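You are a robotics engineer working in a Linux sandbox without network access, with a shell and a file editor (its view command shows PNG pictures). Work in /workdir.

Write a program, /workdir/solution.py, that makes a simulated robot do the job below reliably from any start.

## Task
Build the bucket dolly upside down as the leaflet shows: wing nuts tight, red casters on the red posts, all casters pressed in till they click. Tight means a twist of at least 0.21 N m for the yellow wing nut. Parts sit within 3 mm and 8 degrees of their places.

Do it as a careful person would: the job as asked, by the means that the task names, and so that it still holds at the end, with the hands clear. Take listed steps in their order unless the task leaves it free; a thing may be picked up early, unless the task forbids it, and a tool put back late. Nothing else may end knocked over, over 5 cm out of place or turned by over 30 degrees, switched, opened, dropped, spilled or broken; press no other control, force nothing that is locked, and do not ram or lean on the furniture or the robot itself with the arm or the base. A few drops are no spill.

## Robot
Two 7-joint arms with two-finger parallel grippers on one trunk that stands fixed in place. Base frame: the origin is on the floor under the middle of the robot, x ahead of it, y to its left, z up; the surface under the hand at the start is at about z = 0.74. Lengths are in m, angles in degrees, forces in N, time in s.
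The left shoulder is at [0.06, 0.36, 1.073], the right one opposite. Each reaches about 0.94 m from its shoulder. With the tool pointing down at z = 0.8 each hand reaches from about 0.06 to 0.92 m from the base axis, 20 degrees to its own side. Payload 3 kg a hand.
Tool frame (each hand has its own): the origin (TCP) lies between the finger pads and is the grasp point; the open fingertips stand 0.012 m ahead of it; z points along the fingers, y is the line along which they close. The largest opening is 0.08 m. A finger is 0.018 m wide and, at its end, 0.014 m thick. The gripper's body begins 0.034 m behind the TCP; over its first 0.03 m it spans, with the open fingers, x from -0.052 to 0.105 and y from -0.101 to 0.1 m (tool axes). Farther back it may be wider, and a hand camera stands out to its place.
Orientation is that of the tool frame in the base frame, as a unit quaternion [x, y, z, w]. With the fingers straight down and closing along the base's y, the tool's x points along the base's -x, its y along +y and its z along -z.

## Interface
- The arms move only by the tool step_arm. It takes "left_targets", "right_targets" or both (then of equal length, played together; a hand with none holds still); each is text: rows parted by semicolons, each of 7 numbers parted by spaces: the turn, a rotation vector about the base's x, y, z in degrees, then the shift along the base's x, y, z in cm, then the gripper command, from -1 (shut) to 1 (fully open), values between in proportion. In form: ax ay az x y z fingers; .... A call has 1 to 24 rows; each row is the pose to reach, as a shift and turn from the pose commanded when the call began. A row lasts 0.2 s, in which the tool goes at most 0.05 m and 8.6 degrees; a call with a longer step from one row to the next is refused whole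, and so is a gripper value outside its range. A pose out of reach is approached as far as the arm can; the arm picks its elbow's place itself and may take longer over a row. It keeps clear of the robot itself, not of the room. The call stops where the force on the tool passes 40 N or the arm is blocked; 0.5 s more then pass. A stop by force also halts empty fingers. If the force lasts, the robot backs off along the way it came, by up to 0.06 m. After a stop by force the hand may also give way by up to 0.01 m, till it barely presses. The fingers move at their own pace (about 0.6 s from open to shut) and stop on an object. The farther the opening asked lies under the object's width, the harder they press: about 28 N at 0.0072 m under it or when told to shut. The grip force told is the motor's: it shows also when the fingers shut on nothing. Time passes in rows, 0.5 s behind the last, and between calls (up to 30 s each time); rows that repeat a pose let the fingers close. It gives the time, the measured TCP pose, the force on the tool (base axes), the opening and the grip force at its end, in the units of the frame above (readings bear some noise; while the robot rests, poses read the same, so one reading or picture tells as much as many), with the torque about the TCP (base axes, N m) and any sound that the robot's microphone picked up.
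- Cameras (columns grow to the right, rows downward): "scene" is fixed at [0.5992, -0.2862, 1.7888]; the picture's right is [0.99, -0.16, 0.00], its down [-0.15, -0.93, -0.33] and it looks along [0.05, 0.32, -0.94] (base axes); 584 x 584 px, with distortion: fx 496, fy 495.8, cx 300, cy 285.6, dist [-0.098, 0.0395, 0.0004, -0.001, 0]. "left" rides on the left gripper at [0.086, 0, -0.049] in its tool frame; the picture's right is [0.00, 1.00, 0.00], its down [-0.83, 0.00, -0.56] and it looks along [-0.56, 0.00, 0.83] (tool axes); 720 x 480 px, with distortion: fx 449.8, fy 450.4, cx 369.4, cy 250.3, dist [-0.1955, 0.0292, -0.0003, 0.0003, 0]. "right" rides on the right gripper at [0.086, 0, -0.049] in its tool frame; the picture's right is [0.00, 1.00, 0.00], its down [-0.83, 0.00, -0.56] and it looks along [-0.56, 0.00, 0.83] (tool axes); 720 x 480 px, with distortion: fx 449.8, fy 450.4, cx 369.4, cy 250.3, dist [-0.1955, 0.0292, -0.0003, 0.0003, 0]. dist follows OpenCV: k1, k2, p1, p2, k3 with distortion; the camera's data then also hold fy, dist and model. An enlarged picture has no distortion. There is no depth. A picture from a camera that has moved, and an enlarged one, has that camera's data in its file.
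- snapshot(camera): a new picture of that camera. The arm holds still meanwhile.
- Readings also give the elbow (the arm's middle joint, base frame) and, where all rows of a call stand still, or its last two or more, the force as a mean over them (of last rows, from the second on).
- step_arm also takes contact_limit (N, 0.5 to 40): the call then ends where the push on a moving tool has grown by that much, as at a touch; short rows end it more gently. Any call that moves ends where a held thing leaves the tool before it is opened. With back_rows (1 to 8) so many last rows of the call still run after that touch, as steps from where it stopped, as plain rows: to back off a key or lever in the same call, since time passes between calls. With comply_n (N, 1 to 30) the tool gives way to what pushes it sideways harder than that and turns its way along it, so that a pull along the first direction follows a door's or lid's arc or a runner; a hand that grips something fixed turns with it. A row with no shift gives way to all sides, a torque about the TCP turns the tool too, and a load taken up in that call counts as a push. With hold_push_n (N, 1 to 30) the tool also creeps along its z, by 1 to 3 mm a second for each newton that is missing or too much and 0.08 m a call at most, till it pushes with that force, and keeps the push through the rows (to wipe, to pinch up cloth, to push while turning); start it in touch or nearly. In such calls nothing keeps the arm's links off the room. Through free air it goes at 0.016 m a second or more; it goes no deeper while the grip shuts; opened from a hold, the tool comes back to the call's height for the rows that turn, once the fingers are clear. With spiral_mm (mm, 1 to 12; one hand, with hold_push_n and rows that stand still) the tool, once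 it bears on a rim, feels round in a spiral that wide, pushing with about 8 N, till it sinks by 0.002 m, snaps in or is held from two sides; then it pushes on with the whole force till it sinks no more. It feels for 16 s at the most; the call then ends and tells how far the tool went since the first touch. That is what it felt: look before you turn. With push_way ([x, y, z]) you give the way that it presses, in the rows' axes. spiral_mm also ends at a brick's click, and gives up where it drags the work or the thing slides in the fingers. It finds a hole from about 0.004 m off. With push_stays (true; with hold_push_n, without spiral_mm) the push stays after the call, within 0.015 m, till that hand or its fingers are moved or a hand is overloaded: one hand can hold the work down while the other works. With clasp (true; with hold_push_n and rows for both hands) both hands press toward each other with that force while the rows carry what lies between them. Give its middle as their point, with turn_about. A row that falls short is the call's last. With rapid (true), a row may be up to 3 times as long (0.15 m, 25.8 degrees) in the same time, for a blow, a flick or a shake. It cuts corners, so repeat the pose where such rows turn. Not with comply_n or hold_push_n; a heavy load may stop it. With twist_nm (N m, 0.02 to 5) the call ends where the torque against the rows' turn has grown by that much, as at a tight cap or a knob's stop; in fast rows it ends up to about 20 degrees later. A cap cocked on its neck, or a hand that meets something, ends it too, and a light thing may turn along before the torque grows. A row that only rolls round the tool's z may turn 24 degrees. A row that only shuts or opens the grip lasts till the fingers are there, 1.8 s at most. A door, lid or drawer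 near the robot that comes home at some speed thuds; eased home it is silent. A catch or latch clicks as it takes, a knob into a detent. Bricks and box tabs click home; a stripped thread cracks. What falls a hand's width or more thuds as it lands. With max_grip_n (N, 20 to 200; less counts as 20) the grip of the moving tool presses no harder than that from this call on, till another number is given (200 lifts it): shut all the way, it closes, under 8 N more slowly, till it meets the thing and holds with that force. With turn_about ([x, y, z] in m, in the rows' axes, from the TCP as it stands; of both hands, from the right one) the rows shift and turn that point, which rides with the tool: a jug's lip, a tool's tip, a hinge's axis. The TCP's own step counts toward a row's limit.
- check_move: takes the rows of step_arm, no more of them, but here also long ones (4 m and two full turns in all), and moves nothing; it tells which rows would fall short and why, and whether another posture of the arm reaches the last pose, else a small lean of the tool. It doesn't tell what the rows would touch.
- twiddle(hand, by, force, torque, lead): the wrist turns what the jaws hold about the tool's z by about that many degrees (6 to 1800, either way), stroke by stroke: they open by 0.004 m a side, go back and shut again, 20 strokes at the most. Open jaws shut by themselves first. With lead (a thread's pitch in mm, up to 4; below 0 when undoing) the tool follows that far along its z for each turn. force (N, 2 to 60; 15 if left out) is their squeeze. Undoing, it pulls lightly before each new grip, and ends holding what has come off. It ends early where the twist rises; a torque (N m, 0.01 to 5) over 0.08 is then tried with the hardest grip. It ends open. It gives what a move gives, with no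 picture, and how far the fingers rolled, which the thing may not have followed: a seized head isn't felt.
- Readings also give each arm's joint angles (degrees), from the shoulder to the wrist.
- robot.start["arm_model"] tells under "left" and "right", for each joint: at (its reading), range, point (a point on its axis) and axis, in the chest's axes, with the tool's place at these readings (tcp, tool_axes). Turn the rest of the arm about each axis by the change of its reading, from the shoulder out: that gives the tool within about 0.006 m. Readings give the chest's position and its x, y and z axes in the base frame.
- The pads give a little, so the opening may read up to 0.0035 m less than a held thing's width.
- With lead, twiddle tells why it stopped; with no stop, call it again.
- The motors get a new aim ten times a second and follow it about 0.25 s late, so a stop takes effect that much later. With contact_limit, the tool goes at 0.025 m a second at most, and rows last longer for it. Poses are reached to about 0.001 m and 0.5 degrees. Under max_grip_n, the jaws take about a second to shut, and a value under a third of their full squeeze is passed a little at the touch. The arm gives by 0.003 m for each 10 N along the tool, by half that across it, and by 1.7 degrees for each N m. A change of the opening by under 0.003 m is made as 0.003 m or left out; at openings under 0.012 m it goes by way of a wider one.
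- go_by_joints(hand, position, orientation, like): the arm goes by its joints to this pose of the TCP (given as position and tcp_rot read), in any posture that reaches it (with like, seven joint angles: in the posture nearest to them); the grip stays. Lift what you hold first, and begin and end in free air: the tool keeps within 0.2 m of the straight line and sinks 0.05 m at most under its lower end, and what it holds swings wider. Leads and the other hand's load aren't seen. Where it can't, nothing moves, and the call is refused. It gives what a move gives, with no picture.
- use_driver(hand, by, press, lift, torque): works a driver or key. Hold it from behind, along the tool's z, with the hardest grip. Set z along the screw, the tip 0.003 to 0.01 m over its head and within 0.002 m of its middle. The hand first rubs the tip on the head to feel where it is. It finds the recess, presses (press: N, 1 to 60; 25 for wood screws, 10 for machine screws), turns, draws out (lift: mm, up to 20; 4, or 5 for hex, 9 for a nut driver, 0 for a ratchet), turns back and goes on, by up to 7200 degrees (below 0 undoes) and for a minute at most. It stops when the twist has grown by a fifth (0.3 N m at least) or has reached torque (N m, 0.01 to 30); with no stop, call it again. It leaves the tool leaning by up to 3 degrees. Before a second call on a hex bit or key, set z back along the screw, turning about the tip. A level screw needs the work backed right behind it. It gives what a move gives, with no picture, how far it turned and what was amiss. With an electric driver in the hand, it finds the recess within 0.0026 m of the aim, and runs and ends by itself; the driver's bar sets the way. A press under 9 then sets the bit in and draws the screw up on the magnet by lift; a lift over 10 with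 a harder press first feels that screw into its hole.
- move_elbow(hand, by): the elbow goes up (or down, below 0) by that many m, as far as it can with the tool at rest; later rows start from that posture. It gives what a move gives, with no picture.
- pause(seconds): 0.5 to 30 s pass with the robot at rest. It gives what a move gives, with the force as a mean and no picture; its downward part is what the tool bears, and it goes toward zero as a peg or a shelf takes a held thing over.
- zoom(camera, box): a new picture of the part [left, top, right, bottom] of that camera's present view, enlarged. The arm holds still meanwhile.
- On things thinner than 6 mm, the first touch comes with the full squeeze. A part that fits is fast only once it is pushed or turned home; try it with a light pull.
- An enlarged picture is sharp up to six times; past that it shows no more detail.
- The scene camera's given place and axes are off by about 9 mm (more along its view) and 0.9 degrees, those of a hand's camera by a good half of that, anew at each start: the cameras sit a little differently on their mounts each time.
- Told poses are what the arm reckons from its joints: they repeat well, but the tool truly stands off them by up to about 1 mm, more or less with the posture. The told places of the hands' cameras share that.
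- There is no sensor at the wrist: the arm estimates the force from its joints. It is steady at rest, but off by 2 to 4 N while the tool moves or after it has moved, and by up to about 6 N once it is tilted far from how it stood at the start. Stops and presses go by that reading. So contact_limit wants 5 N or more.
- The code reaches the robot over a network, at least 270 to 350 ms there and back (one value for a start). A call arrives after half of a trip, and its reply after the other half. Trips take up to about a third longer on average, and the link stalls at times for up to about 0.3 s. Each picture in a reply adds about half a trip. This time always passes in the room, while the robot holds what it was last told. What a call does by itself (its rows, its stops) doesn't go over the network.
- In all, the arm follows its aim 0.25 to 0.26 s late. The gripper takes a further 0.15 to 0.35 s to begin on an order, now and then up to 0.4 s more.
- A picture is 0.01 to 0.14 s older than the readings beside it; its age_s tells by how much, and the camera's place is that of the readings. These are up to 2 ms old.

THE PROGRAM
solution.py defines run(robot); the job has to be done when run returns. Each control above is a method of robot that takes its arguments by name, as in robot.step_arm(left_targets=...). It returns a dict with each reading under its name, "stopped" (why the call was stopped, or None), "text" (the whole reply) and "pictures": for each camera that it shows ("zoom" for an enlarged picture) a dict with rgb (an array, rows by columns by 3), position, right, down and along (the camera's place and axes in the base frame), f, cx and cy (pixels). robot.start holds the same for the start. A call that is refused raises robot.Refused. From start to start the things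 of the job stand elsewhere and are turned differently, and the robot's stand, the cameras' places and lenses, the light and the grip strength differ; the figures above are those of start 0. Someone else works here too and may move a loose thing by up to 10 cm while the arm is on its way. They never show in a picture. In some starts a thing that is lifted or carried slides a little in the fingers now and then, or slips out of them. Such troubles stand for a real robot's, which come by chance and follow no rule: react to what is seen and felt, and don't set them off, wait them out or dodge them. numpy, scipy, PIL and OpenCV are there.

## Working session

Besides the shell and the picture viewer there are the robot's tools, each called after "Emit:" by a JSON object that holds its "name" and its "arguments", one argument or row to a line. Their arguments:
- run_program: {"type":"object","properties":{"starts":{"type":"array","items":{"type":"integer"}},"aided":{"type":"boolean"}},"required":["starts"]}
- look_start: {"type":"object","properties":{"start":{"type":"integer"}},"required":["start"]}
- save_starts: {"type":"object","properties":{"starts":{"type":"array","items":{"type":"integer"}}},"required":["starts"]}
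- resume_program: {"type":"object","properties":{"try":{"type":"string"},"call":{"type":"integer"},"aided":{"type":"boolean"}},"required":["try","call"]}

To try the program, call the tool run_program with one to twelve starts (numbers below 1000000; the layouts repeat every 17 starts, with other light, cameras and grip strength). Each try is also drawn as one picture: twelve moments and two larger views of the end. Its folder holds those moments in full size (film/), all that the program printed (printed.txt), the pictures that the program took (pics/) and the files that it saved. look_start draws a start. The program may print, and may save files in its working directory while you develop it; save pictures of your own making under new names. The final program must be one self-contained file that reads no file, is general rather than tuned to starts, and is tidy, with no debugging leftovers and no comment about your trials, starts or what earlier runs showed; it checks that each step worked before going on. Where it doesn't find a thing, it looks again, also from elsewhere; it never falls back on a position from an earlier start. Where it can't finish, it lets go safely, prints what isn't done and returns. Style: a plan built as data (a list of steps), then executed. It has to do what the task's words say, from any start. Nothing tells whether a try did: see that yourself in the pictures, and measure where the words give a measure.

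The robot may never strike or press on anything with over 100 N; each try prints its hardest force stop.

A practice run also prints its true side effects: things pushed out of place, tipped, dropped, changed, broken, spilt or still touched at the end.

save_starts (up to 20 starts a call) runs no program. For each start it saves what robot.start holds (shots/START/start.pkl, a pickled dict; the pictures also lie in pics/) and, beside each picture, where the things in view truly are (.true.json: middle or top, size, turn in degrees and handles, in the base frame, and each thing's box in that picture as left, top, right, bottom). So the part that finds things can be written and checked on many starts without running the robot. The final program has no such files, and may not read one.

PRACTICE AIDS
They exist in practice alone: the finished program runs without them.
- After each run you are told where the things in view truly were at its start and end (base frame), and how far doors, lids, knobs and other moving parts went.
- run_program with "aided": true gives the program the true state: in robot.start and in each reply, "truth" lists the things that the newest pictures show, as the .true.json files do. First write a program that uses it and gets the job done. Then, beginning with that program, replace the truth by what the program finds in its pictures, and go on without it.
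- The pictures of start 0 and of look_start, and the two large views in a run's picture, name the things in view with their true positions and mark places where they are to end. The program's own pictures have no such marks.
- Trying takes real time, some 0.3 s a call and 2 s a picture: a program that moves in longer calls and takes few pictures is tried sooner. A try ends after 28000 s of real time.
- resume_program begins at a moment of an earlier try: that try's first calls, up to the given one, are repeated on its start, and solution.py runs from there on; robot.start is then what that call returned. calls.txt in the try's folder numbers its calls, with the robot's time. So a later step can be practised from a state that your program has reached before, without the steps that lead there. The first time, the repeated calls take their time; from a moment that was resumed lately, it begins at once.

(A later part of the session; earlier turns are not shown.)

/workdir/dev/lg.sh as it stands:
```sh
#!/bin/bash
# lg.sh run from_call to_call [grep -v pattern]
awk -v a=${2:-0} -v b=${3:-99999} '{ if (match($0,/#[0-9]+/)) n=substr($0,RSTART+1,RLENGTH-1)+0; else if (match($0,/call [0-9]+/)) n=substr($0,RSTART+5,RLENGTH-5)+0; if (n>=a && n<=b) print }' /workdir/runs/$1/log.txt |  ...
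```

```bash
cd /workdir; W=190 dev/lg.sh $(ls runs | tail -1) 121 260 "review\|seek [bsrg]" | uniq | head -70; cd dev; paste <(grep "^start" sim_old.txt) <(grep "^start" sim_new.txt)
```

```text
== find the parts [call 121, t 0, real 1, cpu 1]
  seek nut 1 [[688.0, -79.0, 785.0, 88]] [2s]
== set the wing nuts on the studs [call 126, t 326, real 22, cpu 9]
  pick nut c22.0 w30/36 r (0.693,-0.086,0.792) lean 8@128 tw -35 bend 46 sl 105 part [684.1, -73.9, 785.0] yaw 39.9 tilt 88.2 [5s]
  pick nut c22.0 w30/36 r (0.693,-0.086,0.792) lean 8@128 tw -35 bend 46 sl 105 part [684.1, -73.9, 785.0] yaw 39.9 tilt 88.2 [0s]
  seen nut q 0.83 [684.4, -73.4, 783.6] yaw 39.2 tilt 92.5  hand yaw 94.2
  pick nut c26.9 w18/24 r (0.695,-0.077,0.789) lean 5@72 tw 24 bend 37 sl 118 part [684.4, -73.4, 783.6] yaw 39.2 tilt 92.5 [0s]
  seen nut q 0.81 [684.3, -74.6, 784.5] yaw 39.9 tilt 90.7  hand yaw 40.1
  pick nut c23.8 w30/36 r (0.694,-0.087,0.792) lean 11@122 tw -40 bend 46 sl 105 part [684.3, -74.6, 784.5] yaw 39.9 tilt 90.7 [0s]
  seen nut q 0.85 [684.0, -72.7, 783.1] yaw 39.6 tilt 93.5  hand yaw 95.4
  pick nut c31.2 w18/24 r (0.694,-0.076,0.789) lean 5@81 tw 22 bend 38 sl 117 part [684.0, -72.7, 783.1] yaw 39.6 tilt 93.5 [0s]
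  seen nut q 0.81 [684.4, -74.0, 784.4] yaw 38.6 tilt 89.1  hand yaw 41.0
  pick nut c26.0 w18/24 r (0.694,-0.078,0.788) lean 4@24 tw 31 bend 36 sl 121 part [684.4, -74.0, 784.4] yaw 38.6 tilt 89.1 [0s]
    #137 step r 7 {cl: 8.0} STOP 7 (right hand): the force on the tool changed by as much as was asked; the commanded pose now l  p [0.694, -0.0783, 0.7887] yaw 38.3 F [0.6, -0.7, 1.6] Tz -0
    shut w 0.0183 F [0.1, -0.7, 1.1]
  grasped w 0.0183 f 37.4 joints [24.0, 46.0, -0.0, 95.0, 1.0, 36.0, -15.0]
  place a free spot c7.6 r (0.693,0.134,0.758) lean 12@45 tw 36 bend 39 sl 33 t90 [6s]
  held q 0.81 turn [5.0, -0.0, 2.1] shift [-0.2, -1.0, 1.5]  joints [36.0, 65.0, 3.0, 63.0, -2.0, 41.0, -7.0]
  place a free spot c2.6 r (0.703,0.134,0.759) lean 12@45 tw 36 bend 41 sl 25 t85 [1s]
    #143 step r 1 {cl: 6}   p [0.7031, 0.1337, 0.7591] yaw 44.9 F [0.5, -1.7, 0.3] Tz 0.04 w 0.0183
  seek nut 1 [[703.0, 138.0, 753.0, 90]] [1s]
  seen nut q 0.69 [698.2, 142.1, 752.8] yaw -132.3 tilt 90.1  hand yaw 45.0
== set the wing nuts on the studs [call 146, t 386, real 134, cpu 29]
  pick nut c16.3 w30/36 l (0.710,0.131,0.759) lean 20@139 tw -153 bend 72 sl 40 part [698.2, 142.1, 752.8] yaw -132.3 tilt 90.1 [5s]
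  pick nut c16.3 w30/36 l (0.710,0.131,0.759) lean 20@139 tw -153 bend 72 sl 40 part [698.2, 142.1, 752.8] yaw -132.3 tilt 90.1 [0s]
  seen nut q 0.88 [698.8, 144.5, 751.2] yaw -132.5 tilt 92.1  hand yaw 137.4
  pick nut c15.5 w30/36 l (0.712,0.132,0.759) lean 22@138 tw -154 bend 75 sl 33 part [698.8, 144.5, 751.2] yaw -132.5 tilt 92.1 [0s]
    #153 step l 7 {cl: 8.0}   p [0.7109, 0.1327, 0.7592] yaw 136.6 F [2.0, 0.1, -0.9] Tz 0.02 w 0.0359
    shut w 0.0281 F [2.0, 0.1, -0.9]
  grasped w 0.0281 f 38.0 joints [8.0, 66.0, 22.0, 61.0, -28.0, 79.0, -191.0]
  place a free spot c5.9 l (0.726,0.186,0.766) lean 52@45 tw -0 bend 47 sl 128 t18 [6s]
  held q 0.56 turn [-1.1, 12.5, 0.3] shift [-1.7, 0.2, 3.6]  joints [38.0, 49.0, -19.0, 99.0, -70.0, 37.0, -49.0]
  place a free spot c8.5 l (0.725,0.186,0.766) lean 58@40 tw 5 bend 49 sl 135 t0 [0s]
    #159 step l 1 {cl: 6}   p [0.7255, 0.1863, 0.7673] yaw -139.7 F [-1.6, 1.6, 2.3] Tz -0.55 w 0.0281
  seek nut 1 [[728.0, 188.0, 750.0, 0]] [1s]
  seen nut q 0.49 [727.9, 188.4, 743.9] yaw -70.6 tilt 0.0  hand yaw -139.7
== set the wing nuts on the studs [call 162, t 436, real 218, cpu 46]
  pick nut c1.4 w16/25 l (0.727,0.190,0.761) lean 10@-70 tw -26 bend 32 sl 125 part [727.9, 188.4, 743.9] yaw -70.6 tilt 0.0 [0s]
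  seen nut q 0.86 [728.4, 188.1, 743.8] yaw -70.3 tilt 0.2  hand yaw -70.4
  pick nut c0.7 w16/25 l (0.728,0.189,0.761) lean 10@-69 tw -25 bend 31 sl 125 part [728.4, 188.1, 743.8] yaw -70.3 tilt 0.2 [0s]
    #166 step l 7 {cl: 8.0}   p [0.7276, 0.1899, 0.761] yaw -70.5 F [0.3, -0.5, -2.3] Tz -0.03 w 0.025
    shut w 0.0148 F [0.6, -0.4, -2.6]
  grasped w 0.0148 f 37.3 joints [-1.0, 50.0, 15.0, 96.0, -6.0, 31.0, -56.0]
  place wing nut 1 c1.8 l (0.731,-0.124,0.797) lean 10@-62 tw 15 bend 56 sl 6 t0 [0s]
  held q 0.64 turn [0.5, -0.6, -0.1] shift [-0.1, -0.1, -0.3]  joints [29.0, 70.0, 13.0, 45.0, -9.0, 57.0, -25.0]
    #173 step l 3 {cl: 8.0}   p [0.7318, -0.1221, 0.8051] yaw -63.0 F [-0.4, 1.5, -0.7] Tz -0.06 w 0.0148
  seen nut q 0.72 [732.4, -123.9, 787.6] yaw -63.6 tilt 0.2  hand yaw -63.0
  sits wing nut 1 True [0.7, 0.4, 6.3] yaw 29.4 tilt 0.2
stopped
end [call 176, t 466, real 273, cpu 54]
start 0 moves 7 left [] 34s	start 0 moves 7 left [] 39s
start 1 moves 5 left [] 8s	start 1 moves 5 left [] 9s
start 2 moves 8 left [] 24s	start 2 moves 8 left [] 24s
start 3 moves 7 left [] 26s	start 3 moves 7 left [] 25s
start 4 moves 9 left [] 37s	start 4 moves 9 left [] 30s
start 5 moves 10 left [] 61s	start 5 moves 10 left [] 54s
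start 6 moves 8 left [] 32s	start 6 moves 8 left [] 31s
start 7 moves 10 left [] 34s	start 7 moves 10 left [] 34s
start 8 moves 9 left [] 44s	start 8 moves 9 left [] 44s
start 9 moves 8 left [] 44s	start 9 moves 8 left [] 43s
start 10 moves 9 left [] 45s	start 10 moves 9 left [] 44s
start 11 moves 9 left [] 41s	start 11 moves 9 left [] 40s
start 12 moves 8 left [] 39s	start 12 moves 8 left [] 34s
start 13 moves 7 left [] 19s	start 13 moves 7 left [] 17s
start 14 moves 11 left [] 51s	start 14 moves 11 left [] 48s
start 15 moves 8 left [] 34s	start 15 moves 8 left [] 36s
start 16 moves 7 left [] 29s	start 16 moves 7 left [] 29s
```

```bash
cd /workdir; ls; ls src dev | head -80; wc -l src/*.py; cat dev/build.sh; cat dev/wrap.py
```

```text
dev
log.txt
pics
runs
shots
solution.py
src
start0
dev:
build.sh
cal014.pkl
cam0.pkl
collect.py
common.py
dims.py
dims2.py
dims3.py
e1.py
e10.py
e11.py
e12.py
e13.py
e14.py
e2.py
e3.py
e4.py
e5.py
e6.py
e7.py
e8.py
e9.py
lg.sh
mini.py
mini2.py
mkw.py
mont.py
sc0.png
sc1.png
sc2.png
short.sh
sim_a.txt
sim_b.txt
sim_new.txt
sim_old.txt
src_027
sub.py
t1.py
t10.py
t11.py
t12.py
t13.py
t14.py
t15.py
t16.py
t17.py
t18.py
t19.py
t2.py
t20.py
t21.py
t22.py
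t23.py
t24.py
t25.py
t26.py
t27.py
t28.py
t29.py
t3.py
t30.py
t31.py
t32.py
t33.py
t34.py
t35.py
t4.py
t5.py
t6.py
t7.py
t8.py
t9.py
tab.py
v.png
v1.png
v2.png
world0.pkl
world1.pkl
world10.pkl
   104 src/a_geom.py
   135 src/b_shape.py
   199 src/c_parts.py
   104 src/d_view.py
   129 src/e_fit.py
   149 src/f_search.py
   221 src/g_arm.py
   329 src/h_world.py
   438 src/i_plan.py
   579 src/j_job.py
  2387 total
#!/bin/bash
# usage: build.sh [RESUME state] [STOP step prefix] [max troubles] [verbose]
cd /workdir; (cat src/[a-j]_*.py; echo; echo "RESUME, STOP, MAX_TROUBLES, VERBOSE = '$1', '$2', ${3:-4}, ${4:-0}"; echo "SKIP = [k for k in '$SKIP'.split(',') if k]"; cat dev/wrap.py) > solution.py; OMP_NUM_THREADS=1 python -c "import solution" && echo built


# ======== dev wrapper
import pickle, time, os, sys, traceback
_T0 = time.time(); _LOG = open("log.txt", "a")
def log(*a):
    _LOG.write(" ".join(str(x) for x in a) + "\n"); _LOG.flush()
def _d(T): return f"{(T[:3,3]*1000).round(1).tolist()} yaw {heading(T[:3,0]):.1f} tilt {tilt(T):.1f}"
def _td(a, T):
    y, l = yaw_and_lean(T); p = a.posture(T)
    return f"{a.name[0]} ({T[0,3]:.3f},{T[1,3]:.3f},{T[2,3]:.3f}) lean {length(l):.0f}@{heading(l):.0f} tw {p.twist:.0f} bend {p.bend:.0f} sl {p.slack*1e3:.0f}"
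class _Robot:
    def __init__(s, r, n): s.r, s.n, s.Refused, s.start, s.t, s.truth, s.pic = r, n, r.Refused, dict(r.start), 0, None, 0
    def __getattr__(s, name):
        def call(**k):
            s.n += 1
            try: out = getattr(s.r, name)(**k)
            except s.r.Refused as e: log(f"    #{s.n} {name} REFUSED {e}"); raise
            s.t = out.get("time_s", s.t); s.truth = out.get("truth") or s.truth
            h = next((h for h in ("left", "right") if h + "_targets" in k), k.get("hand"))
            if h:
                o = {a: b for a, b in k.items() if "targets" not in a and a not in("position", "orientation")}
                if o or out.get("stopped") or out.get("heard") or VERBOSE or abs(out[h+'_ft_force'][2]) > 9:
                    log(f"    #{s.n} {name[:4]} {h[0]} {k.get(h+'_targets','').count(';')+1} {o} {(out.get('stopped') or '')[:110]} {out.get('heard') or ''} p {out[h+'_position']} yaw {yaw_and_lean(pose(Rotation.from_quat(out[h+'_tcp_rot']).as_matrix()))[0]:.1f} F {out[h+'_ft_force']} Tz {out[h+'_ft_torque'][2]} w {out[h+'_width']}" + (f" J {out[h+'_joint angles']}" if name[:4] == "go_b" else ""))
                if "out of reach" in out["text"] or "spiral_mm" in k: log("      TEXT", out["text"][:500].replace("\n", " | "))
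            if out.get("pictures"): log(f"    #{s.n} {name} {k}")
            return out
        return call
def _err(job, kind, at):
    T = job.robot.truth
    if not T: return ""
    c = apply(at, SHAPES[kind].middle); T = [t for t in T if t["name"].endswith(kind)]
    if not T: return ""
    t = min(T, key=lambda t: length(t["centre"] - c)); return f"err {((c - t['centre'])*1e3).round(1).tolist()} t{t['tilt']}"
def _hook(cls, name, after):
    f = getattr(cls, name)
    def g(self, *a, **k):
        t = time.process_time(); r = f(self, *a, **k); after(self, a, r, time.process_time() - t); return r
    setattr(cls, name, g)
_pick = lambda s, a, r, t: log(f"  pick {r.thing.kind} c{r.cost:.1f} w{(r.width or 0)*1e3:.0f}/{r.opening*1e3:.0f} {_td(r.arm, r.tool)} part {_d(r.thing.at)} [{t:.0f}s]")
for _n in ("choose_pick", "choose_handle", "choose_touch"): _hook(Planner, _n, _pick)
_hook(Planner, "choose_place", lambda s, a, r, t: log(f"  place {r.target.seat.name} c{r.cost:.1f} {_td(a[0].arm, r.tool)} t{tilt(r.target.at):.0f} [{t:.0f}s]"))
_hook(Planner, "freeing_shift", lambda s, a, r, t: log("  FREEING", r))
_hook(Planner, "base_shift", lambda s, a, r, t: log("  shift", r))
_hook(Planner, "turning_room", lambda s, a, r, t: log("  room", r[0].name, round(r[1]), round(r[2])))
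_hook(Planner, "route", lambda s, a, r, t: r is None and log("  NO ROUTE", _td(a[0], a[0].pose), _td(a[0], a[1])))
_hook(World, "review", lambda s, a, r, t: log("  review", " ".join(f"{k.kind[:8]}:{q:.2f}" for k, q in r.items()), "| base", _d(s.base.at), f"[{t:.0f}s]"))
_hook(World, "seek", lambda s, a, r, t: a[2] and log("  seek", a[0], a[2], [(p.core * 1e3).round().tolist() + [round(tilt(p.at))] for p in r], f"[{t:.0f}s]"))
_hook(World, "look_in_seat", lambda s, a, r, t: a[0] in s.built and log("  found in seat", a[0].name, _d(s.built[a[0]].on_base)))
_hook(World, "pin_base", lambda s, a, r, t: a[0] in CASTER_SEATS and log("  pin", r, _d(s.base.at)))
_hook(World, "sits", lambda s, a, r, t: log("  sits", a[0].name, r, _d(inverse(s.base.at @ a[0].at) @ a[1])))
def _insp(s, a, r, t):
    v = a[0].last_view; s.world.block_view(v, r.core, r.shape.radius, s.hand(a[0]))
    log(f"  seen {r.kind} q {likeness(r.shape, r.at, v):.2f} {_d(r.at)} {_err(s, r.kind, r.at)} hand yaw {yaw_and_lean(a[0].pose)[0]:.1f}"); _snap(s, v, [(r.shape, r.at), (s.world.base.shape, s.world.base.at)])
_hook(Job, "inspect", _insp)
_hook(Arm, "look", lambda s, a, r, t: setattr(s, "last_view", r))
_hook(Job, "calibrate", lambda s, a, r, t: log("  mount", six_of(a[0][0].camera.mount).round(4), _d(s.world.base.at), "cast", a[0][0].camera.cast.round(2), s.scene.cast.round(2)))
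_hook(Arm, "grip", lambda s, a, r, t: a[0] == 0 and log(f"    shut w {s.width} F {s.force.tolist()}"))
_hook(Job, "grasp", lambda s, a, r, t: log(f"  grasped w {a[0].arm.width} f {a[0].arm.squeeze} joints {a[0].arm.joints.round().tolist()}"))
_sl = Job.settle_load
def _sl2(s, v):
    l = s.load; b = l.within; os.makedirs("held", exist_ok=True); pickle.dump((l.kind, b, l.arm.width), open(f"held/{s.robot.n}.pkl", "wb")); _sl(s, v); at = l.arm.pose @ l.within; d = six_of(l.within @ inverse(b)); v.blockers = l.arm.fingers()
    log(f"  held q {likeness(SHAPES[l.kind], at, v):.2f} turn {np.degrees(d[:3]).round(1).tolist()} shift {((l.within-b)[:3,3]*1e3).round(1).tolist()} {_err(s, l.kind, at)} joints {l.arm.joints.round().tolist()}"); _snap(s, v, [(SHAPES[l.kind], at)])
Job.settle_load = _sl2
def _snap(job, v, items):
    im = v.rgb[:, :, ::-1].copy(); os.makedirs("ov", exist_ok=True)
    for sh, at in items:
        px = v.pixels(apply(at, sh.points[sh.seen_edges(apply(inverse(at), v.eye))[0]]))
        for p in px[v.inside(px)]: cv2.circle(im, (int(p[0] * 16), int(p[1] * 16)), 8, (0, 255, 0), -1, cv2.LINE_AA, 4)
    cv2.imwrite(f"ov/{job.robot.n:04}.jpg", im)
def _state(job):
    w, name = job.world, lambda x: x.name if isinstance(x, (Seat, Arm, Camera)) else x
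    return dict(n=job.robot.n, done=[name(x) for x in job.done], mounts=[c.mount for c in (job.arms[0].camera, job.arms[1].camera, job.scene)],
                casts=[c.cast for c in (job.arms[0].camera, job.arms[1].camera, job.scene)],
                arms=[{k: v for k, v in vars(a).items() if k not in ("robot", "camera", "last_view", "parking", "ready")} for a in job.arms],
                base=w.base and w.base.at, trays=[(t.kind, t.at) for t in w.trays], loose=[(t.kind, t.at) for t in w.loose],
                built=[(s.name, t.on_base) for s, t in w.built.items()], maps=w.ground is not None and (np.packbits(w.table), np.packbits(w.bulky), np.float16(w.ground - TABLE)),
                load=job.load and (job.load.arm.name, job.load.kind, job.load.within, job.load.width))
def _restore(job, s):
    w = job.world; names = {x.name: x for x in SEATS + job.arms + [job.scene]}
    job.done |= {names.get(x, x) for x in s["done"]}
    for c, m in zip((job.arms[0].camera, job.arms[1].camera, job.scene), s["mounts"]): c.mount = m
    for c, m in zip((job.arms[0].camera, job.arms[1].camera, job.scene), s.get("casts", [])): c.cast = m
    for a, v in zip(job.arms, s["arms"]): vars(a).update(v)
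    w.base = Thing("base", s["base"]); w.trays = [Thing(*t) for t in s["trays"]]; w.loose = [Thing(*t) for t in s["loose"]]
    for n, at in s["built"]: w.built[names[n]] = Seated(names[n].kind, w.base.at @ at, w.base)
    w.table, w.bulky = (np.unpackbits(m)[:np.prod(ROOM.size)].reshape(ROOM.size) for m in s["maps"][:2]); w.ground = np.float32(s["maps"][2]) + np.float32(TABLE)
    if s["load"]: job.load = Load(names[s["load"][0]], *s["load"][1:])
_plan, _attempt, _run, _JOB = make_plan, attempt, run, []
def make_plan(job):
    _JOB.append(job)
    if RESUME: _restore(job, RESUME)
    return [s for s in _plan(job) if not any(s.name.startswith(k) for k in SKIP)]
class _Stop(BaseException): pass
def attempt(robot, name, action, *a):
    import gzip
    job = _JOB[0]; os.makedirs("st", exist_ok=True); pickle.dump(_state(job), gzip.open(f"st/{robot.n}.gz", "wb", 1))
    if (STOP and name.startswith(STOP)) or len(_TROUBLES) > MAX_TROUBLES: raise _Stop
    log(f"== {name} [call {robot.n}, t {robot.t:.0f}, real {time.time()-_T0:.0f}, cpu {time.process_time():.0f}]")
    def act(*a):
        try: action(*a)
        except (Trouble, robot.Refused) as e: log("  TROUBLE", e); _TROUBLES.append(e); raise
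    return _attempt(robot, name, act, *a)
_TROUBLES = []
def run(robot):
    global RESUME
    import gzip
    if RESUME: RESUME = pickle.load(gzip.open("/workdir/runs/" + RESUME))
    r = _Robot(robot, RESUME["n"] if RESUME else 0)
    if RESUME:
        for h in ("left", "right"): r.start.update({f"{h}_{k}": v for k, v in dict(tcp_rot=[0,1,0,0], position=[.6,0,1], width=.08, gripper_force=0, ft_force=[0,0,0]).items()}, **{h + "_joint angles": [0]*7})
    try: _run(r)
    except _Stop: log("stopped")
    except Exception: log(traceback.format_exc()); raise
    log(f"end [call {r.n}, t {r.t:.0f}, real {time.time()-_T0:.0f}, cpu {time.process_time():.0f}]")
```

```bash
cd /workdir; cat src/j_job.py | head -300
```

```text
# ---------------------------------------------------------------- the steps of the job

CALIBRATION = (12, 12, 10, 8, 6, 5, 4, 4, 3, 3, 2, 2, 1.5, 1.5)
CALIBRATION_VIEWS = ((80, (0, 0)), (0, (0, -25)), (-60, (10, 10)), (-130, (0, 0)))
FAR = 0.835
PITCH, NUT_HOLD, NUT_OPENING, NUT_CLEAR = MM, 19.5 * MM, 38 * MM, 16 * MM
STILL = (np.zeros(3), np.zeros(3), 0.0)


class Job:
    def __init__(self, robot):
        self.robot = robot
        self.arms = [Arm(robot, "left"), Arm(robot, "right")]
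        self.scene = Camera("scene", spread(0.02, 0.1))
        self.world = World()
        self.planner = Planner(self.world, self.arms)
        self.load, self.moved_aside = None, False
        self.done = set()

    # ------------------------------------------------------------ getting about

    def travel(self, arm, goal, opening=None):
        """Takes one hand over everything to the goal, with the other arm out of the way."""
        for other in self.arms:
            if other is not arm and goal is not arm.parking:
                self.park(other)
        if arm.fell_short or arm.joints[1] < 0:
            arm.unfold()
        load = self.load if self.load and self.load.arm is arm else None
        if load is None:
            arm.opening = arm.opening if opening is None else min(opening, WIDEST)
        if self.world.ground is None:
            rows = next((way[1:] for way in arm.swings(arm.pose, goal)), None)
        else:
            rows = self.planner.route(arm, goal, load.width if load else max(arm.opening, arm.width), load)
        if rows is not None:
            arm.follow(rows)
        else:
            arm.go(arm.raised(arm.pose, TABLE + 0.26))
            arm.go_by_joints(arm.raised(goal, TABLE + 0.26))
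            arm.go(goal)

    def park(self, arm):
        if not near(arm.pose, arm.parking, 0.02, 10):
            self.travel(arm, arm.parking)
        if np.abs(arm.joints - PARKED_JOINTS).max() > 35:
            arm.go_by_joints(arm.parking, PARKED_JOINTS)

    def hand(self, arm):
        """What the hand itself hides from its camera."""
        held = self.load and self.load.arm is arm
        return arm.fingers() + ([(SHAPES[self.load.kind], arm.pose @ self.load.within)] if held else [])

    def view_from_above(self, arm, point, distance, twist=0.0, lean=(0.0, 0.0)):
        """A hand's picture of the point, or of the nearest place to it that the arm allows."""
        relief = self.world.ground is not None and Relief(self.world.heights())
        for pull in np.arange(0, 0.35, 0.02):
            aim = point + pull * arm.inward(point)
            bearing = heading(aim - arm.shoulder)
            tool = arm.facing(aim, distance, bearing + twist, turn(Z, bearing)[:2, :2] @ lean)
            if arm.reaches(tool, 4) and tool[0, 3] < 0.8 and (not relief or relief.body_room(arm, tool[None])[0] > 0.04):
                self.travel(arm, tool, WIDEST)
                return arm.look()
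        raise Trouble("no place to look from")

    # ------------------------------------------------------------ finding things

    def overview(self, _):
        """Finds the base roughly, and from it the table, the trays and what else stands about."""
        for arm in self.arms:
            self.park(arm)
        view = self.scene.take(self.robot)
        at = find_base(view, WORK_MIDDLE, 0.5)
        if at is not None:
            level = shift(z=TABLE - at[2, 3])
            self.scene.mount, at = inverse(view.told) @ level @ view.place, level @ at
            Thing("base", at).balance(view, 0.5)
        for arm in self.arms:
            if at is None:
                at = find_base(self.view_from_above(arm, WORK_MIDDLE + 0.1 * arm.side * Y, 0.42, -45 * arm.side), WORK_MIDDLE, 0.35)
        if at is None:
            raise Trouble("the base isn't in sight")
        self.world.base = Thing("base", at)
        self.world.map_room(view)
        self.done.add("the table")

    def calibrate(self, arms):
        """Learns how a hand's camera truly sits from four views of the base."""
        arm, base = arms[0], self.world.base
        arm.camera.mount = np.eye(4)
        views = [self.view_from_above(arm, base.core, 0.3, twist * arm.side, np.array(lean) * (1, arm.side))
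                 for twist, lean in CALIBRATION_VIEWS]
        found = {view: find_base(view, base.at[:3, 3], 0.06, base.at) for view in views}
        views, at = [view for view in views if found[view] is not None], None
        if len(views) > 2:
            at = reconcile(base.shape, [found[view] for view in views], views)
            at = fit(base.shape, at, views, CALIBRATION[2:], UPRIGHT, calibrate=arm.camera)
        if at is None or min(match_quality(base.shape, at, view) for view in views) < 0.35:
            self.done.discard("the table")
            raise Trouble(f"the {arm.name} camera's views of the base don't agree")
        base.at = at
        for view in views:
            base.balance(view, 0.4)
        self.done.add(arm)

    def scene_scan(self, whole, centre, radius=0.26):
        """An enlarged scene picture of a place on the table."""
        pixels = whole.pixels(centre + radius * np.array([toward(angle) for angle in ANY_TURN]))
        side = int(min(whole.size.min() - 4, np.ptp(pixels, axis=0).max()))
        low = np.clip((pixels.min(axis=0) + pixels.max(axis=0) - side) / 2, 0, whole.size - 1 - side).astype(int)
        return Scan(self.scene.take(self.robot, [*low, *(low + side)]), centre, radius + 0.01, ())

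    def calibrate_scene(self, whole, close):
        """Learns how the scene camera truly sits from the base's pose as a hand saw it."""
        base = self.world.base
        seen = find_base(whole, base.at[:3, 3], 0.05, base.at)
        if seen is None or not near(seen, base.at, 0.045, 4):
            self.done -= {"the table", self.arms[-1]}
            raise Trouble("the base isn't where the hand saw it")
        self.scene.mount = inverse(whole.told) @ base.at @ inverse(seen) @ whole.place
        fit(base.shape, base.at, [close], CALIBRATION[3:], FIXED, calibrate=self.scene)
        self.done.add(self.scene)

    def survey(self, _=None):
        """With the hands out of the way, checks all that is known and looks for the parts that aren't."""
        world, base = self.world, self.world.base
        if self.load:
            self.put(finish=False)
        for arm in self.arms:
            self.park(arm)
        whole = self.scene.take(self.robot)
        if self.scene in self.done and world.refit(base, whole) < SEEN:
            self.move_base(find_base(whole, base.at[:3, 3], 0.3, base.at))
        middle = np.array([WORK_MIDDLE[0], base.core[1], TABLE + 2 * MM])
        scans = [self.scene_scan(whole, middle + y * Y) for y in (0, 0.27, -0.27)]
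        if self.scene not in self.done:
            self.calibrate_scene(whole, scans[0].view)
        covered = world.map_room(whole)
        for thing in world.things():
            share, view = max(((world.in_sight(thing, scan.view), scan.view) for scan in scans), key=lambda pair: pair[0])
            if share > 0.5 and world.refit(thing, view) < (SEEN if thing in world.loose else 0.25):
                world.forget(thing)
        for seat in SEATS:
            if world.missing(seat.kind) and seat in world.open_seats(seat.kind):
                world.look_in_seat(seat, scans[0].view)
        for kind in KINDS:
            tray = next((tray for tray in world.trays if (tray.kind == "caster tray") == kind.endswith("caster")), base)
            world.seek(kind, sorted(scans, key=lambda scan: length(scan.centre - tray.core)), world.missing(kind))
        world.map_ground(whole, covered)
        self.done.add("the parts")
        return whole

    def move_base(self, at):
        if at is None:
            raise Trouble("the base isn't where it was")
        if not near(at, self.world.base.at, 0.02, 10):
            self.done -= {"the base's place"}
        self.world.base.at = at

    def refind_base(self, arm, span):
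        base = self.world.base
        self.move_base(find_base(self.view_from_above(arm, base.core, 0.29, -45 * arm.side), base.at[:3, 3], span, base.at))

    def hunt(self, kinds):
        """Looks for a missing part all over the table: from afar, then with the hands."""
        world = self.world
        whole = self.survey()
        spots = [np.array([x, world.base.core[1] + y, TABLE + 2 * MM])
                 for y in (0, 0.25, -0.25, 0.5, -0.5) for x in (0.64, 0.86)]
        spots = [spot for spot in spots if world.table[ROOM.cells(spot)]]

        def scans():
            yield [self.scene_scan(whole, spot, 0.17) for spot in spots]
            for spot in spots:
                arm = self.planner.nearest_arm(spot)
                yield [Scan(self.view_from_above(arm, spot, 0.3), spot, 0.2, self.hand(arm))]

        sources = scans()
        while not any(part.kind in kinds for part in world.loose):
            batch = next(sources, None)
            if batch is None:
                world.phantoms.clear()
                raise Trouble(f"no {' or '.join(sorted(kinds))} is in sight")
            for kind in kinds:
                world.seek(kind, batch, world.missing(kind))
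        self.planner.outlooks.clear()

    def inspect(self, arm, thing):
        """Looks at a thing from close by; gives it as it is, or the part of its kind that lies about in its place."""
        world, view, hand = self.world, arm.look(), self.hand(arm)
        qualities = world.review(view, hand)
        quality = qualities[thing] if thing in qualities else world.refit(thing, view, hand)
        if thing in world.loose and quality < 0.7:
            world.forget(thing)
            found = world.seek(thing.kind, [Scan(view, np.r_[thing.core[:2], world.floor_at(thing.core)], 0.11, hand)], 1,
                               [(quality + 0.03, thing)], 0.7)
            if not found:
                world.phantoms.append(thing)
            elif found[0] is not thing:
                self.planner.outlooks.clear()
                found[0].misses, thing, quality = thing.misses, found[0], float(length(found[0].core - thing.core) < 0.025)
        if quality < (SEEN if thing in world.loose else 0.33) or thing not in world.things():
            raise Trouble(f"the {thing.kind} isn't where it was")
        return thing

    def close_in(self, choose):
        """Goes to where a pick begins, looks, and chooses anew till the choice holds; then goes in."""
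        seen = None
        for impatience in (0, 0, 2, 4, 6, 8, 10):
            self.planner.impatience = impatience
            try:
                pick = choose()
            finally:
                self.planner.impatience = 0
            arm, stand_off = pick.arm, pick.tool @ shift(z=-STAND_OFF)
            self.planner.latest = arm, pick.tool
            if seen == (arm, pick.thing) and near(arm.pose, stand_off, 0.045, 35):
                arm.opening = min(pick.opening, WIDEST)
                arm.follow(straight(arm.pose, stand_off) + [stand_off] + straight(stand_off, pick.tool @ shift(z=-0.032), 0.02))
                return pick
            self.travel(arm, stand_off, pick.opening)
            seen = arm, self.inspect(arm, pick.thing)
        raise Trouble("the looks don't settle on a grasp")

    def grasp(self, pick):
        arm = pick.arm
        if arm.feel(pick.tool) > 3 * MM:
            pick.thing.misses += 0.3
            raise Trouble(f"the fingers met something on their way to the {pick.thing.kind}")
        arm.grip(0)
        least, most = (pick.width - 5.5 * MM, pick.width + 3.5 * MM) if pick.firm else (0.6 * pick.width, pick.opening - 2 * MM)
        if not least < arm.width < most:
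            pick.thing.misses += 0.3
            raise Trouble(f"the {pick.thing.kind} isn't in the fingers as meant")

    @staticmethod
    def let_go(arm, width):
        arm.grip(max(width + 2 * FINGER_SLACK, 13 * MM))
        back = arm.pose @ shift(z=-STAND_OFF)
        arm.follow(straight(arm.pose, arm.pose @ shift(z=-0.024), 0.012) + straight(arm.pose @ shift(z=-0.024), back, 0.025))

    # ------------------------------------------------------------ moving things

    def drag_base(self, choose_move):
        """Draws the base along by a post; the move is chosen anew after a close look."""
        world, move = self.world, choose_move()
        if move is not None:
            pick = self.close_in(lambda: self.planner.choose_handle(move))
            arm, move = pick.arm, choose_move()
            if move is not None:
                self.grasp(pick)
                start = arm.pose
                arm.feel(shift(*move) @ arm.pose, 16)
                world.base.at = arm.pose @ inverse(start) @ world.base.at
                self.let_go(arm, pick.opening - 2 * FINGER_SLACK)
            self.refind_base(arm, 0.06)

    def draw_near(self, _):
        """Draws the base toward the robot, so that the hands reach all its seats."""
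        self.drag_base(self.planner.base_shift)
        self.moved_aside = False
        self.done.add("the base's place")

    def make_room(self, part):
        """Takes a close look at a part that no grasp suits, and moves the base aside if that frees it."""
        arm = self.planner.nearest_arm(part.core)
        self.view_from_above(arm, part.core, 0.2, -45 * arm.side)
        part = self.inspect(arm, part)
        if not self.planner.can_pick([part]):
            move, self.moved_aside = self.planner.freeing_shift(part), True
            self.drag_base(lambda: move)
            self.planner.outlooks.clear()

    def fetch(self, wanted):
        def choose():
            parts = [part for part in self.world.loose if wanted(part)]
            if not parts:
                raise Trouble("the part is no longer there")
            return self.planner.choose_pick(parts)

        pick = self.close_in(choose)
        self.grasp(pick)
        self.world.forget(pick.thing)
        self.load = Load(pick.arm, pick.thing.kind, pick.within, pick.arm.width + MM, pick.firm)
        pick.arm.go(shift(z=0.036) @ pick.arm.pose, 0.009)

    def settle_load(self, view):
        """Finds how the part truly lies in the fingers; it may have slid or turned."""
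        load, arm = self.load, self.load.arm
        if arm.width < 1.5 * MM:
            raise Trouble(f"the {load.kind} slipped out")
        shape, expected = SHAPES[load.kind], arm.pose @ load.within
        self.world.block_view(view, apply(expected, shape.core), shape.radius, arm.fingers())
        at = fit_held(shape, expected, arm.pose, view)
        if likeness(shape, at, view) > SEEN:
            load.within = inverse(arm.pose) @ at
        load.width = arm.width + MM

    def hover_over_place(self, finish):
```

```bash
cd /workdir; sed -n 301,600p src/j_job.py
```

```text
        """Carries the part over its place, and looks at both till they agree with the plan."""
        world, load, arm = self.world, self.load, self.load.arm
        place = self.planner.choose_place(load, finish)
        for _ in range(5):
            target, turned = place.target, inverse(place.target.at) @ place.tool @ load.within
            self.planner.latest = arm, place.tool
            self.travel(arm, place.hover)
            view = arm.look()
            self.settle_load(view)
            quality = world.review(view, self.hand(arm)).get(world.base, 0)
            seen = target.anchor is not world.base or world.pin_base(target.seat, view, self.hand(arm)) or quality > 0.33
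            if not seen:
                self.refind_base(arm, 0.15)
            tool = target.at @ turned @ inverse(load.within)
            place = place._replace(tool=tool) if near(tool, place.tool, 2.5 * MM, 2) else self.planner.choose_place(load, finish)
            if seen and near(arm.pose, place.hover, 0.015, 12):
                return place
        raise Trouble(f"the looks don't settle on a place for the {load.kind}")

    def lower(self, place):
        """Lowers the held part onto its spot or into its seat, and makes sure that it is in."""
        load, arm, seat = self.load, self.load.arm, place.target.seat
        above, low = (shift(z=height) @ place.tool for height in (seat.mouth + 4 * MM, self.planner.lowest(load, place)))
        arm.follow(straight(arm.pose, place.hover) + straight(place.hover, above, 0.008) + [above])
        if place.target.anchor is None:
            arm.feel(low, 6)
            return
        arm.home_in(above)
        hindered, caster = arm.feel(low) > 2.5 * MM, load.kind.endswith("caster")

        def on_rim():
            return arm.pose[2, 3] - place.tool[2, 3] > seat.mouth - 3 * MM

        if on_rim() and (load.fumbles or not caster):
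            arm.play([STILL] * 3, hold_push_n=8, spiral_mm=4, push_way=[0, 0, -1])
        if hindered and caster and not on_rim():
            self.settle_load(arm.look())
        local = inverse(place.target.at) @ arm.pose @ load.within
        if on_rim() or hindered and caster and (length(local[:2, 3]) > 4 * MM or tilt(local) > 7):
            raise Trouble(f"the {load.kind} doesn't go into its place")

    def put(self, finish):
        """Sets the held part into a seat or down on a free spot, lets go, and looks where it is."""
        world, load, arm = self.world, self.load, self.load.arm
        place = self.hover_over_place(finish)
        seat, heard = place.target.seat, arm.snaps
        self.lower(place)
        held = arm.pose @ load.within
        part = Thing(load.kind, shift(z=place.target.at[2, 3] + seat.rests_at - held[2, 3]) @ held)
        world.loose.append(part)
        self.load = None
        self.let_go(arm, load.width)
        part = self.inspect(arm, part)
        if tilt(held) < 60 < tilt(part.at):
            self.planner.failures.append((arm, place.tool))
        if seat.kind == part.kind and world.sits(seat, part.at):
            world.forget(part)
            world.built[seat] = Seated(part.kind, part.at, world.base)
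            self.done.discard(seat)
            if self.moved_aside:
                self.done.discard("the base's place")
            if seat in CASTER_SEATS and arm.snaps > heard:
                self.done.add(seat)

    def gather(self, rounds):
        """Brings the farthest parts nearer while nothing on the base is in the arm's way."""
        def far(part):
            return self.planner.remoteness(part.core) > FAR

        self.planner.outlooks.clear()
        if not self.load and not self.planner.can_pick([part for part in self.world.loose if far(part)]):
            self.done.add(rounds[0])
            return
        if not self.load:
            self.fetch(far)
        self.put(finish=False)

    def fill(self, seats):
        """Moves one part a stage on toward one of the seats."""
        kinds = {seat.kind for seat in seats if seat in self.world.open_seats(seat.kind)}
        if not kinds:
            raise Trouble("the part beneath isn't in place")
        self.planner.outlooks.clear()
        if not self.load:
            if not any(part.kind in kinds for part in self.world.loose):
                self.hunt(kinds)
            parts = [part for part in self.world.loose if part.kind in kinds]
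            if not self.planner.can_pick(parts):
                self.make_room(min(parts, key=lambda part: length(part.core - self.world.base.core)))
            self.fetch(lambda part: part.kind in kinds)
        self.put(finish=True)

    # ------------------------------------------------------------ making things fast

    def seated(self, seat):
        if seat not in self.world.built:
            raise Trouble(f"{seat.name} isn't in place")
        return self.world.built[seat]

    def over_nut(self, arm, nut, yaw, end_yaw):
        """Turns the open hand, clear above the nut, to a new yaw, and lowers it round the nut."""
        arm.opening = NUT_OPENING
        if abs(end_yaw - yaw) > 1:
            arm.play(arm.roll_steps(0, end_yaw - yaw, NUT_OPENING))
        clear = pose(pointing(end_yaw), nut.at[:3, 3] + (NUT_HOLD + NUT_CLEAR) * Z)
        arm.follow(straight(arm.pose, clear) + [clear])
        if arm.feel(shift(z=-NUT_CLEAR) @ clear) > 3 * MM:
            raise Trouble("the fingers met the nut's wings")
        arm.grip(0)
        if not 0.011 < arm.width < 0.019:
            raise Trouble("the nut isn't in the fingers as meant")

    @staticmethod
    def spin_nut(arm, degrees, strokes):
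        """Runs the held nut down its thread, stroke by stroke."""
        sink = PITCH * degrees / 360
        for left in range(strokes - 1, -1, -1):
            rows = arm.roll_steps(0, -degrees, 0, (-MM, -MM - sink)) + [(-degrees * Z, -sink * Z, NUT_OPENING)]
            if left:
                rows += arm.roll_steps(-degrees, 0, NUT_OPENING, (-sink, -sink)) + [(np.zeros(3), -sink * Z, 0.0)]
            arm.play(rows)

    @staticmethod
    def wrench_nut(arm, degrees):
        """Turns the held nut while pressing the base to the table; tells whether its twist rose."""
        push = dict(hold_push_n=float(np.clip(0.6 * arm.squeeze, 17, 21)))
        arm.play([STILL] * 4, **push)
        stiff = arm.play(arm.roll_steps(0, -degrees, 0, rate=12), twist_nm=0.3, **push)
        if stiff:
            arm.play(arm.roll_steps(0, -14, 0, rate=3), twist_nm=0.5, **push)
        arm.grip(NUT_OPENING)
        return stiff

    def tighten(self, seats):
        """Screws a wing nut down till it stops the wrist and its wings have been dragged against the fingers."""
        world, seat = self.world, seats[0]
        nut = self.seated(seat)
        arm, low, high = self.planner.turning_room(nut, nut.at[:3, 3] + NUT_HOLD * Z, NUT_OPENING)
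        middle, stiff = (low + high) / 2, False
        start = high - (high - heading(nut.at[:3, 0])) % 180
        self.travel(arm, pose(pointing(start), nut.at[:3, 3] + (NUT_HOLD + 0.04) * Z), NUT_OPENING)
        for _ in range(14):
            before = world.base.at
            self.inspect(arm, nut)
            gap = nut.on_base[2, 3] - seat.at[2, 3]
            if gap > 4 * MM and not world.sits(seat, nut.at):
                world.forget(nut)
                world.loose.append(Thing("nut", nut.at))
                raise Trouble(f"{seat.name} isn't on its stud")
            yaw = middle + wrapped(yaw_and_lean(arm.pose)[0] - middle)
            lag = wrapped(heading(nut.at[:3, 0]) - yaw, 180)
            if gap < 1.2 * MM and (stiff and 18 < lag < 55 or turn_between(before, world.base.at) > 12):
                self.done.add(seat)
                return
            start = high - (high - heading(nut.at[:3, 0])) % 180
            self.over_nut(arm, nut, yaw, start)
            if gap < 1.7 * MM:
                stiff = self.wrench_nut(arm, min(start - low - 10, 270))
            elif start - 180 < low:
                self.spin_nut(arm, start - low - 10, 1)
            else:
                self.spin_nut(arm, 180, int(np.clip((gap - 1.1 * MM) / (PITCH / 2), 1, 6)))
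            held = np.maximum(arm.pose[:3, 3] - NUT_HOLD * Z, (0, -1, (world.base.at @ seat.at)[2, 3]))
            world.base.at = shift(*(held - nut.at[:3, 3])[:2]) @ world.base.at
            nut.at = pose(turn(Z, yaw_and_lean(arm.pose)[0] + 28 * stiff), held)
            arm.play([(np.zeros(3), height * Z, NUT_OPENING) for height in (0.022, 0.044)])
        raise Trouble(f"{seat.name} doesn't get tight")

    @staticmethod
    def bear_down(arm, touch):
        """Pushes down from just over the touching pose, a little harder each time, till it clicks or is too hard."""
        heard, idle, depth = arm.snaps, arm.force[2], -6 * MM
        for step in [14 * MM] + [2 * MM] * 10:
            depth += step
            arm.play([(np.zeros(3), -step * share * Z, 0.0) for share in np.linspace(0, 1, int(step / (2.5 * MM)) + 2)[1:]])
            if arm.snaps > heard or arm.force[2] - idle > 30 or arm.pose[2, 3] < touch[2, 3] - 6 * MM:
                break
        arm.play([(np.zeros(3), (depth + 8 * MM) * share * Z, 0.0) for share in (0.5, 1)])

    def press(self, seats):
        """Presses a caster into its socket with the shut fingertips till it clicks."""
        seat = seats[0]
        pick = self.close_in(lambda: self.planner.choose_touch(self.seated(seat)))
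        arm, heard = pick.arm, pick.arm.snaps
        arm.go(shift(z=6 * MM) @ pick.tool, 0.01)
        try:
            self.bear_down(arm, pick.tool)
        except Trouble:
            if arm.snaps == heard:
                raise
        if arm.snaps == heard:
            raise Trouble(f"{seat.name} doesn't click")
        self.done.add(seat)
        arm.go(shift(z=8 * MM) @ pick.tool @ shift(z=-0.04), 0.015)

    def final_check(self, _):
        self.survey()
        self.done.add("the whole")

    # ------------------------------------------------------------ after trouble

    def recover(self):
        """Gets the hands clear. A held part stays held for another attempt; else everything is looked at anew."""
        self.planner.failures += [self.planner.latest] * (self.planner.latest is not None)
        self.planner.latest = None
        holder = self.load and self.load.arm
        if holder:
            holder.grip(0)
            self.load.fumbles += 1
            if holder.width < 1.5 * MM:
                self.load = None
        if not self.load or self.load.fumbles > 2:
            self.done.discard("the parts")
        for arm in self.arms:
            if self.load and arm is holder:
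                arm.go(arm.raised(arm.pose, arm.pose[2, 3] + 0.03), 0.01)
            elif arm.pose[2, 3] < TABLE + 0.2:
                arm.grip(arm.width + 2 * FINGER_SLACK if arm.opening == 0 and arm.width > 1.5 * MM else arm.opening)
                arm.go(arm.pose @ shift(z=-0.05), 0.015)

    def leave(self):
        """Lets go of what is held and takes the hands away."""
        if self.load:
            self.put(finish=False)
        for arm in self.arms:
            self.park(arm)


# ---------------------------------------------------------------- the plan

Step = namedtuple("Step", "name action items record attempts optional", defaults=[False])


def make_plan(job):
    """Each step acts on those of its items that aren't yet in its record."""
    done, built = job.done, job.world.built
    return [Step("find the base and the table", job.overview, ["the table"], done, 6),
            Step("calibrate the hands' cameras", job.calibrate, job.arms, done, 8),
            Step("find the parts", job.survey, ["the parts"], done, 60),
            Step("bring far parts nearer", job.gather, ["the far parts"], done, 7, optional=True),
            Step("draw the base within reach", job.draw_near, ["the base's place"], done, 6, optional=True),
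            Step("bring the other far parts nearer", job.gather, ["the other far parts"], done, 5, optional=True),
            Step("lay the brace over the studs", job.fill, BRACE_SEATS, built, 14),
            Step("set the wing nuts on the studs", job.fill, NUT_SEATS, built, 26),
            *(Step(f"tighten {seat.name}", job.tighten, [seat], done, 7) for seat in NUT_SEATS),
            Step("drop the sockets into the posts", job.fill, SOCKET_SEATS, built, 32),
            Step("stand the casters in the sockets, red on red", job.fill, CASTER_SEATS, built, 44),
            *(Step(f"press {seat.name} in till it clicks", job.press, [seat], done, 4, optional=True) for seat in CASTER_SEATS),
            Step("look the dolly over", job.final_check, ["the whole"], done, 2, optional=True)]


def items_left(step):
    return [item for item in step.items if item not in step.record]


def attempt(robot, name, action, *arguments):
    try:
        action(*arguments)
        return True
    except (Trouble, robot.Refused) as trouble:
        print(f"{name}: {trouble}")
        return False


def run(robot):
    job = Job(robot)
    plan, used = make_plan(job), Counter()
    while True:
        step = next((step for step in plan if items_left(step) and (used[step.name] < step.attempts or not step.optional)), None)
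        if step is None or used[step.name] == step.attempts:
            break
        used[step.name] += 1
        if not attempt(robot, step.name, step.action, items_left(step)):
            attempt(robot, "get clear", job.recover)
    if not attempt(robot, "take the hands away", job.leave):
        attempt(robot, "get clear", job.recover)
        attempt(robot, "take the hands away", job.leave)
    undone = [step.name for step in plan if items_left(step) and step.items[0] in SEATS]
    print("Not done: " + "; ".join(undone) if undone else "The dolly is built.")
```

```bash
cd /workdir; rm -rf dev/src_031; cp -r src dev/src_031; dev/build.sh '' '' 14
```

```text
built
```

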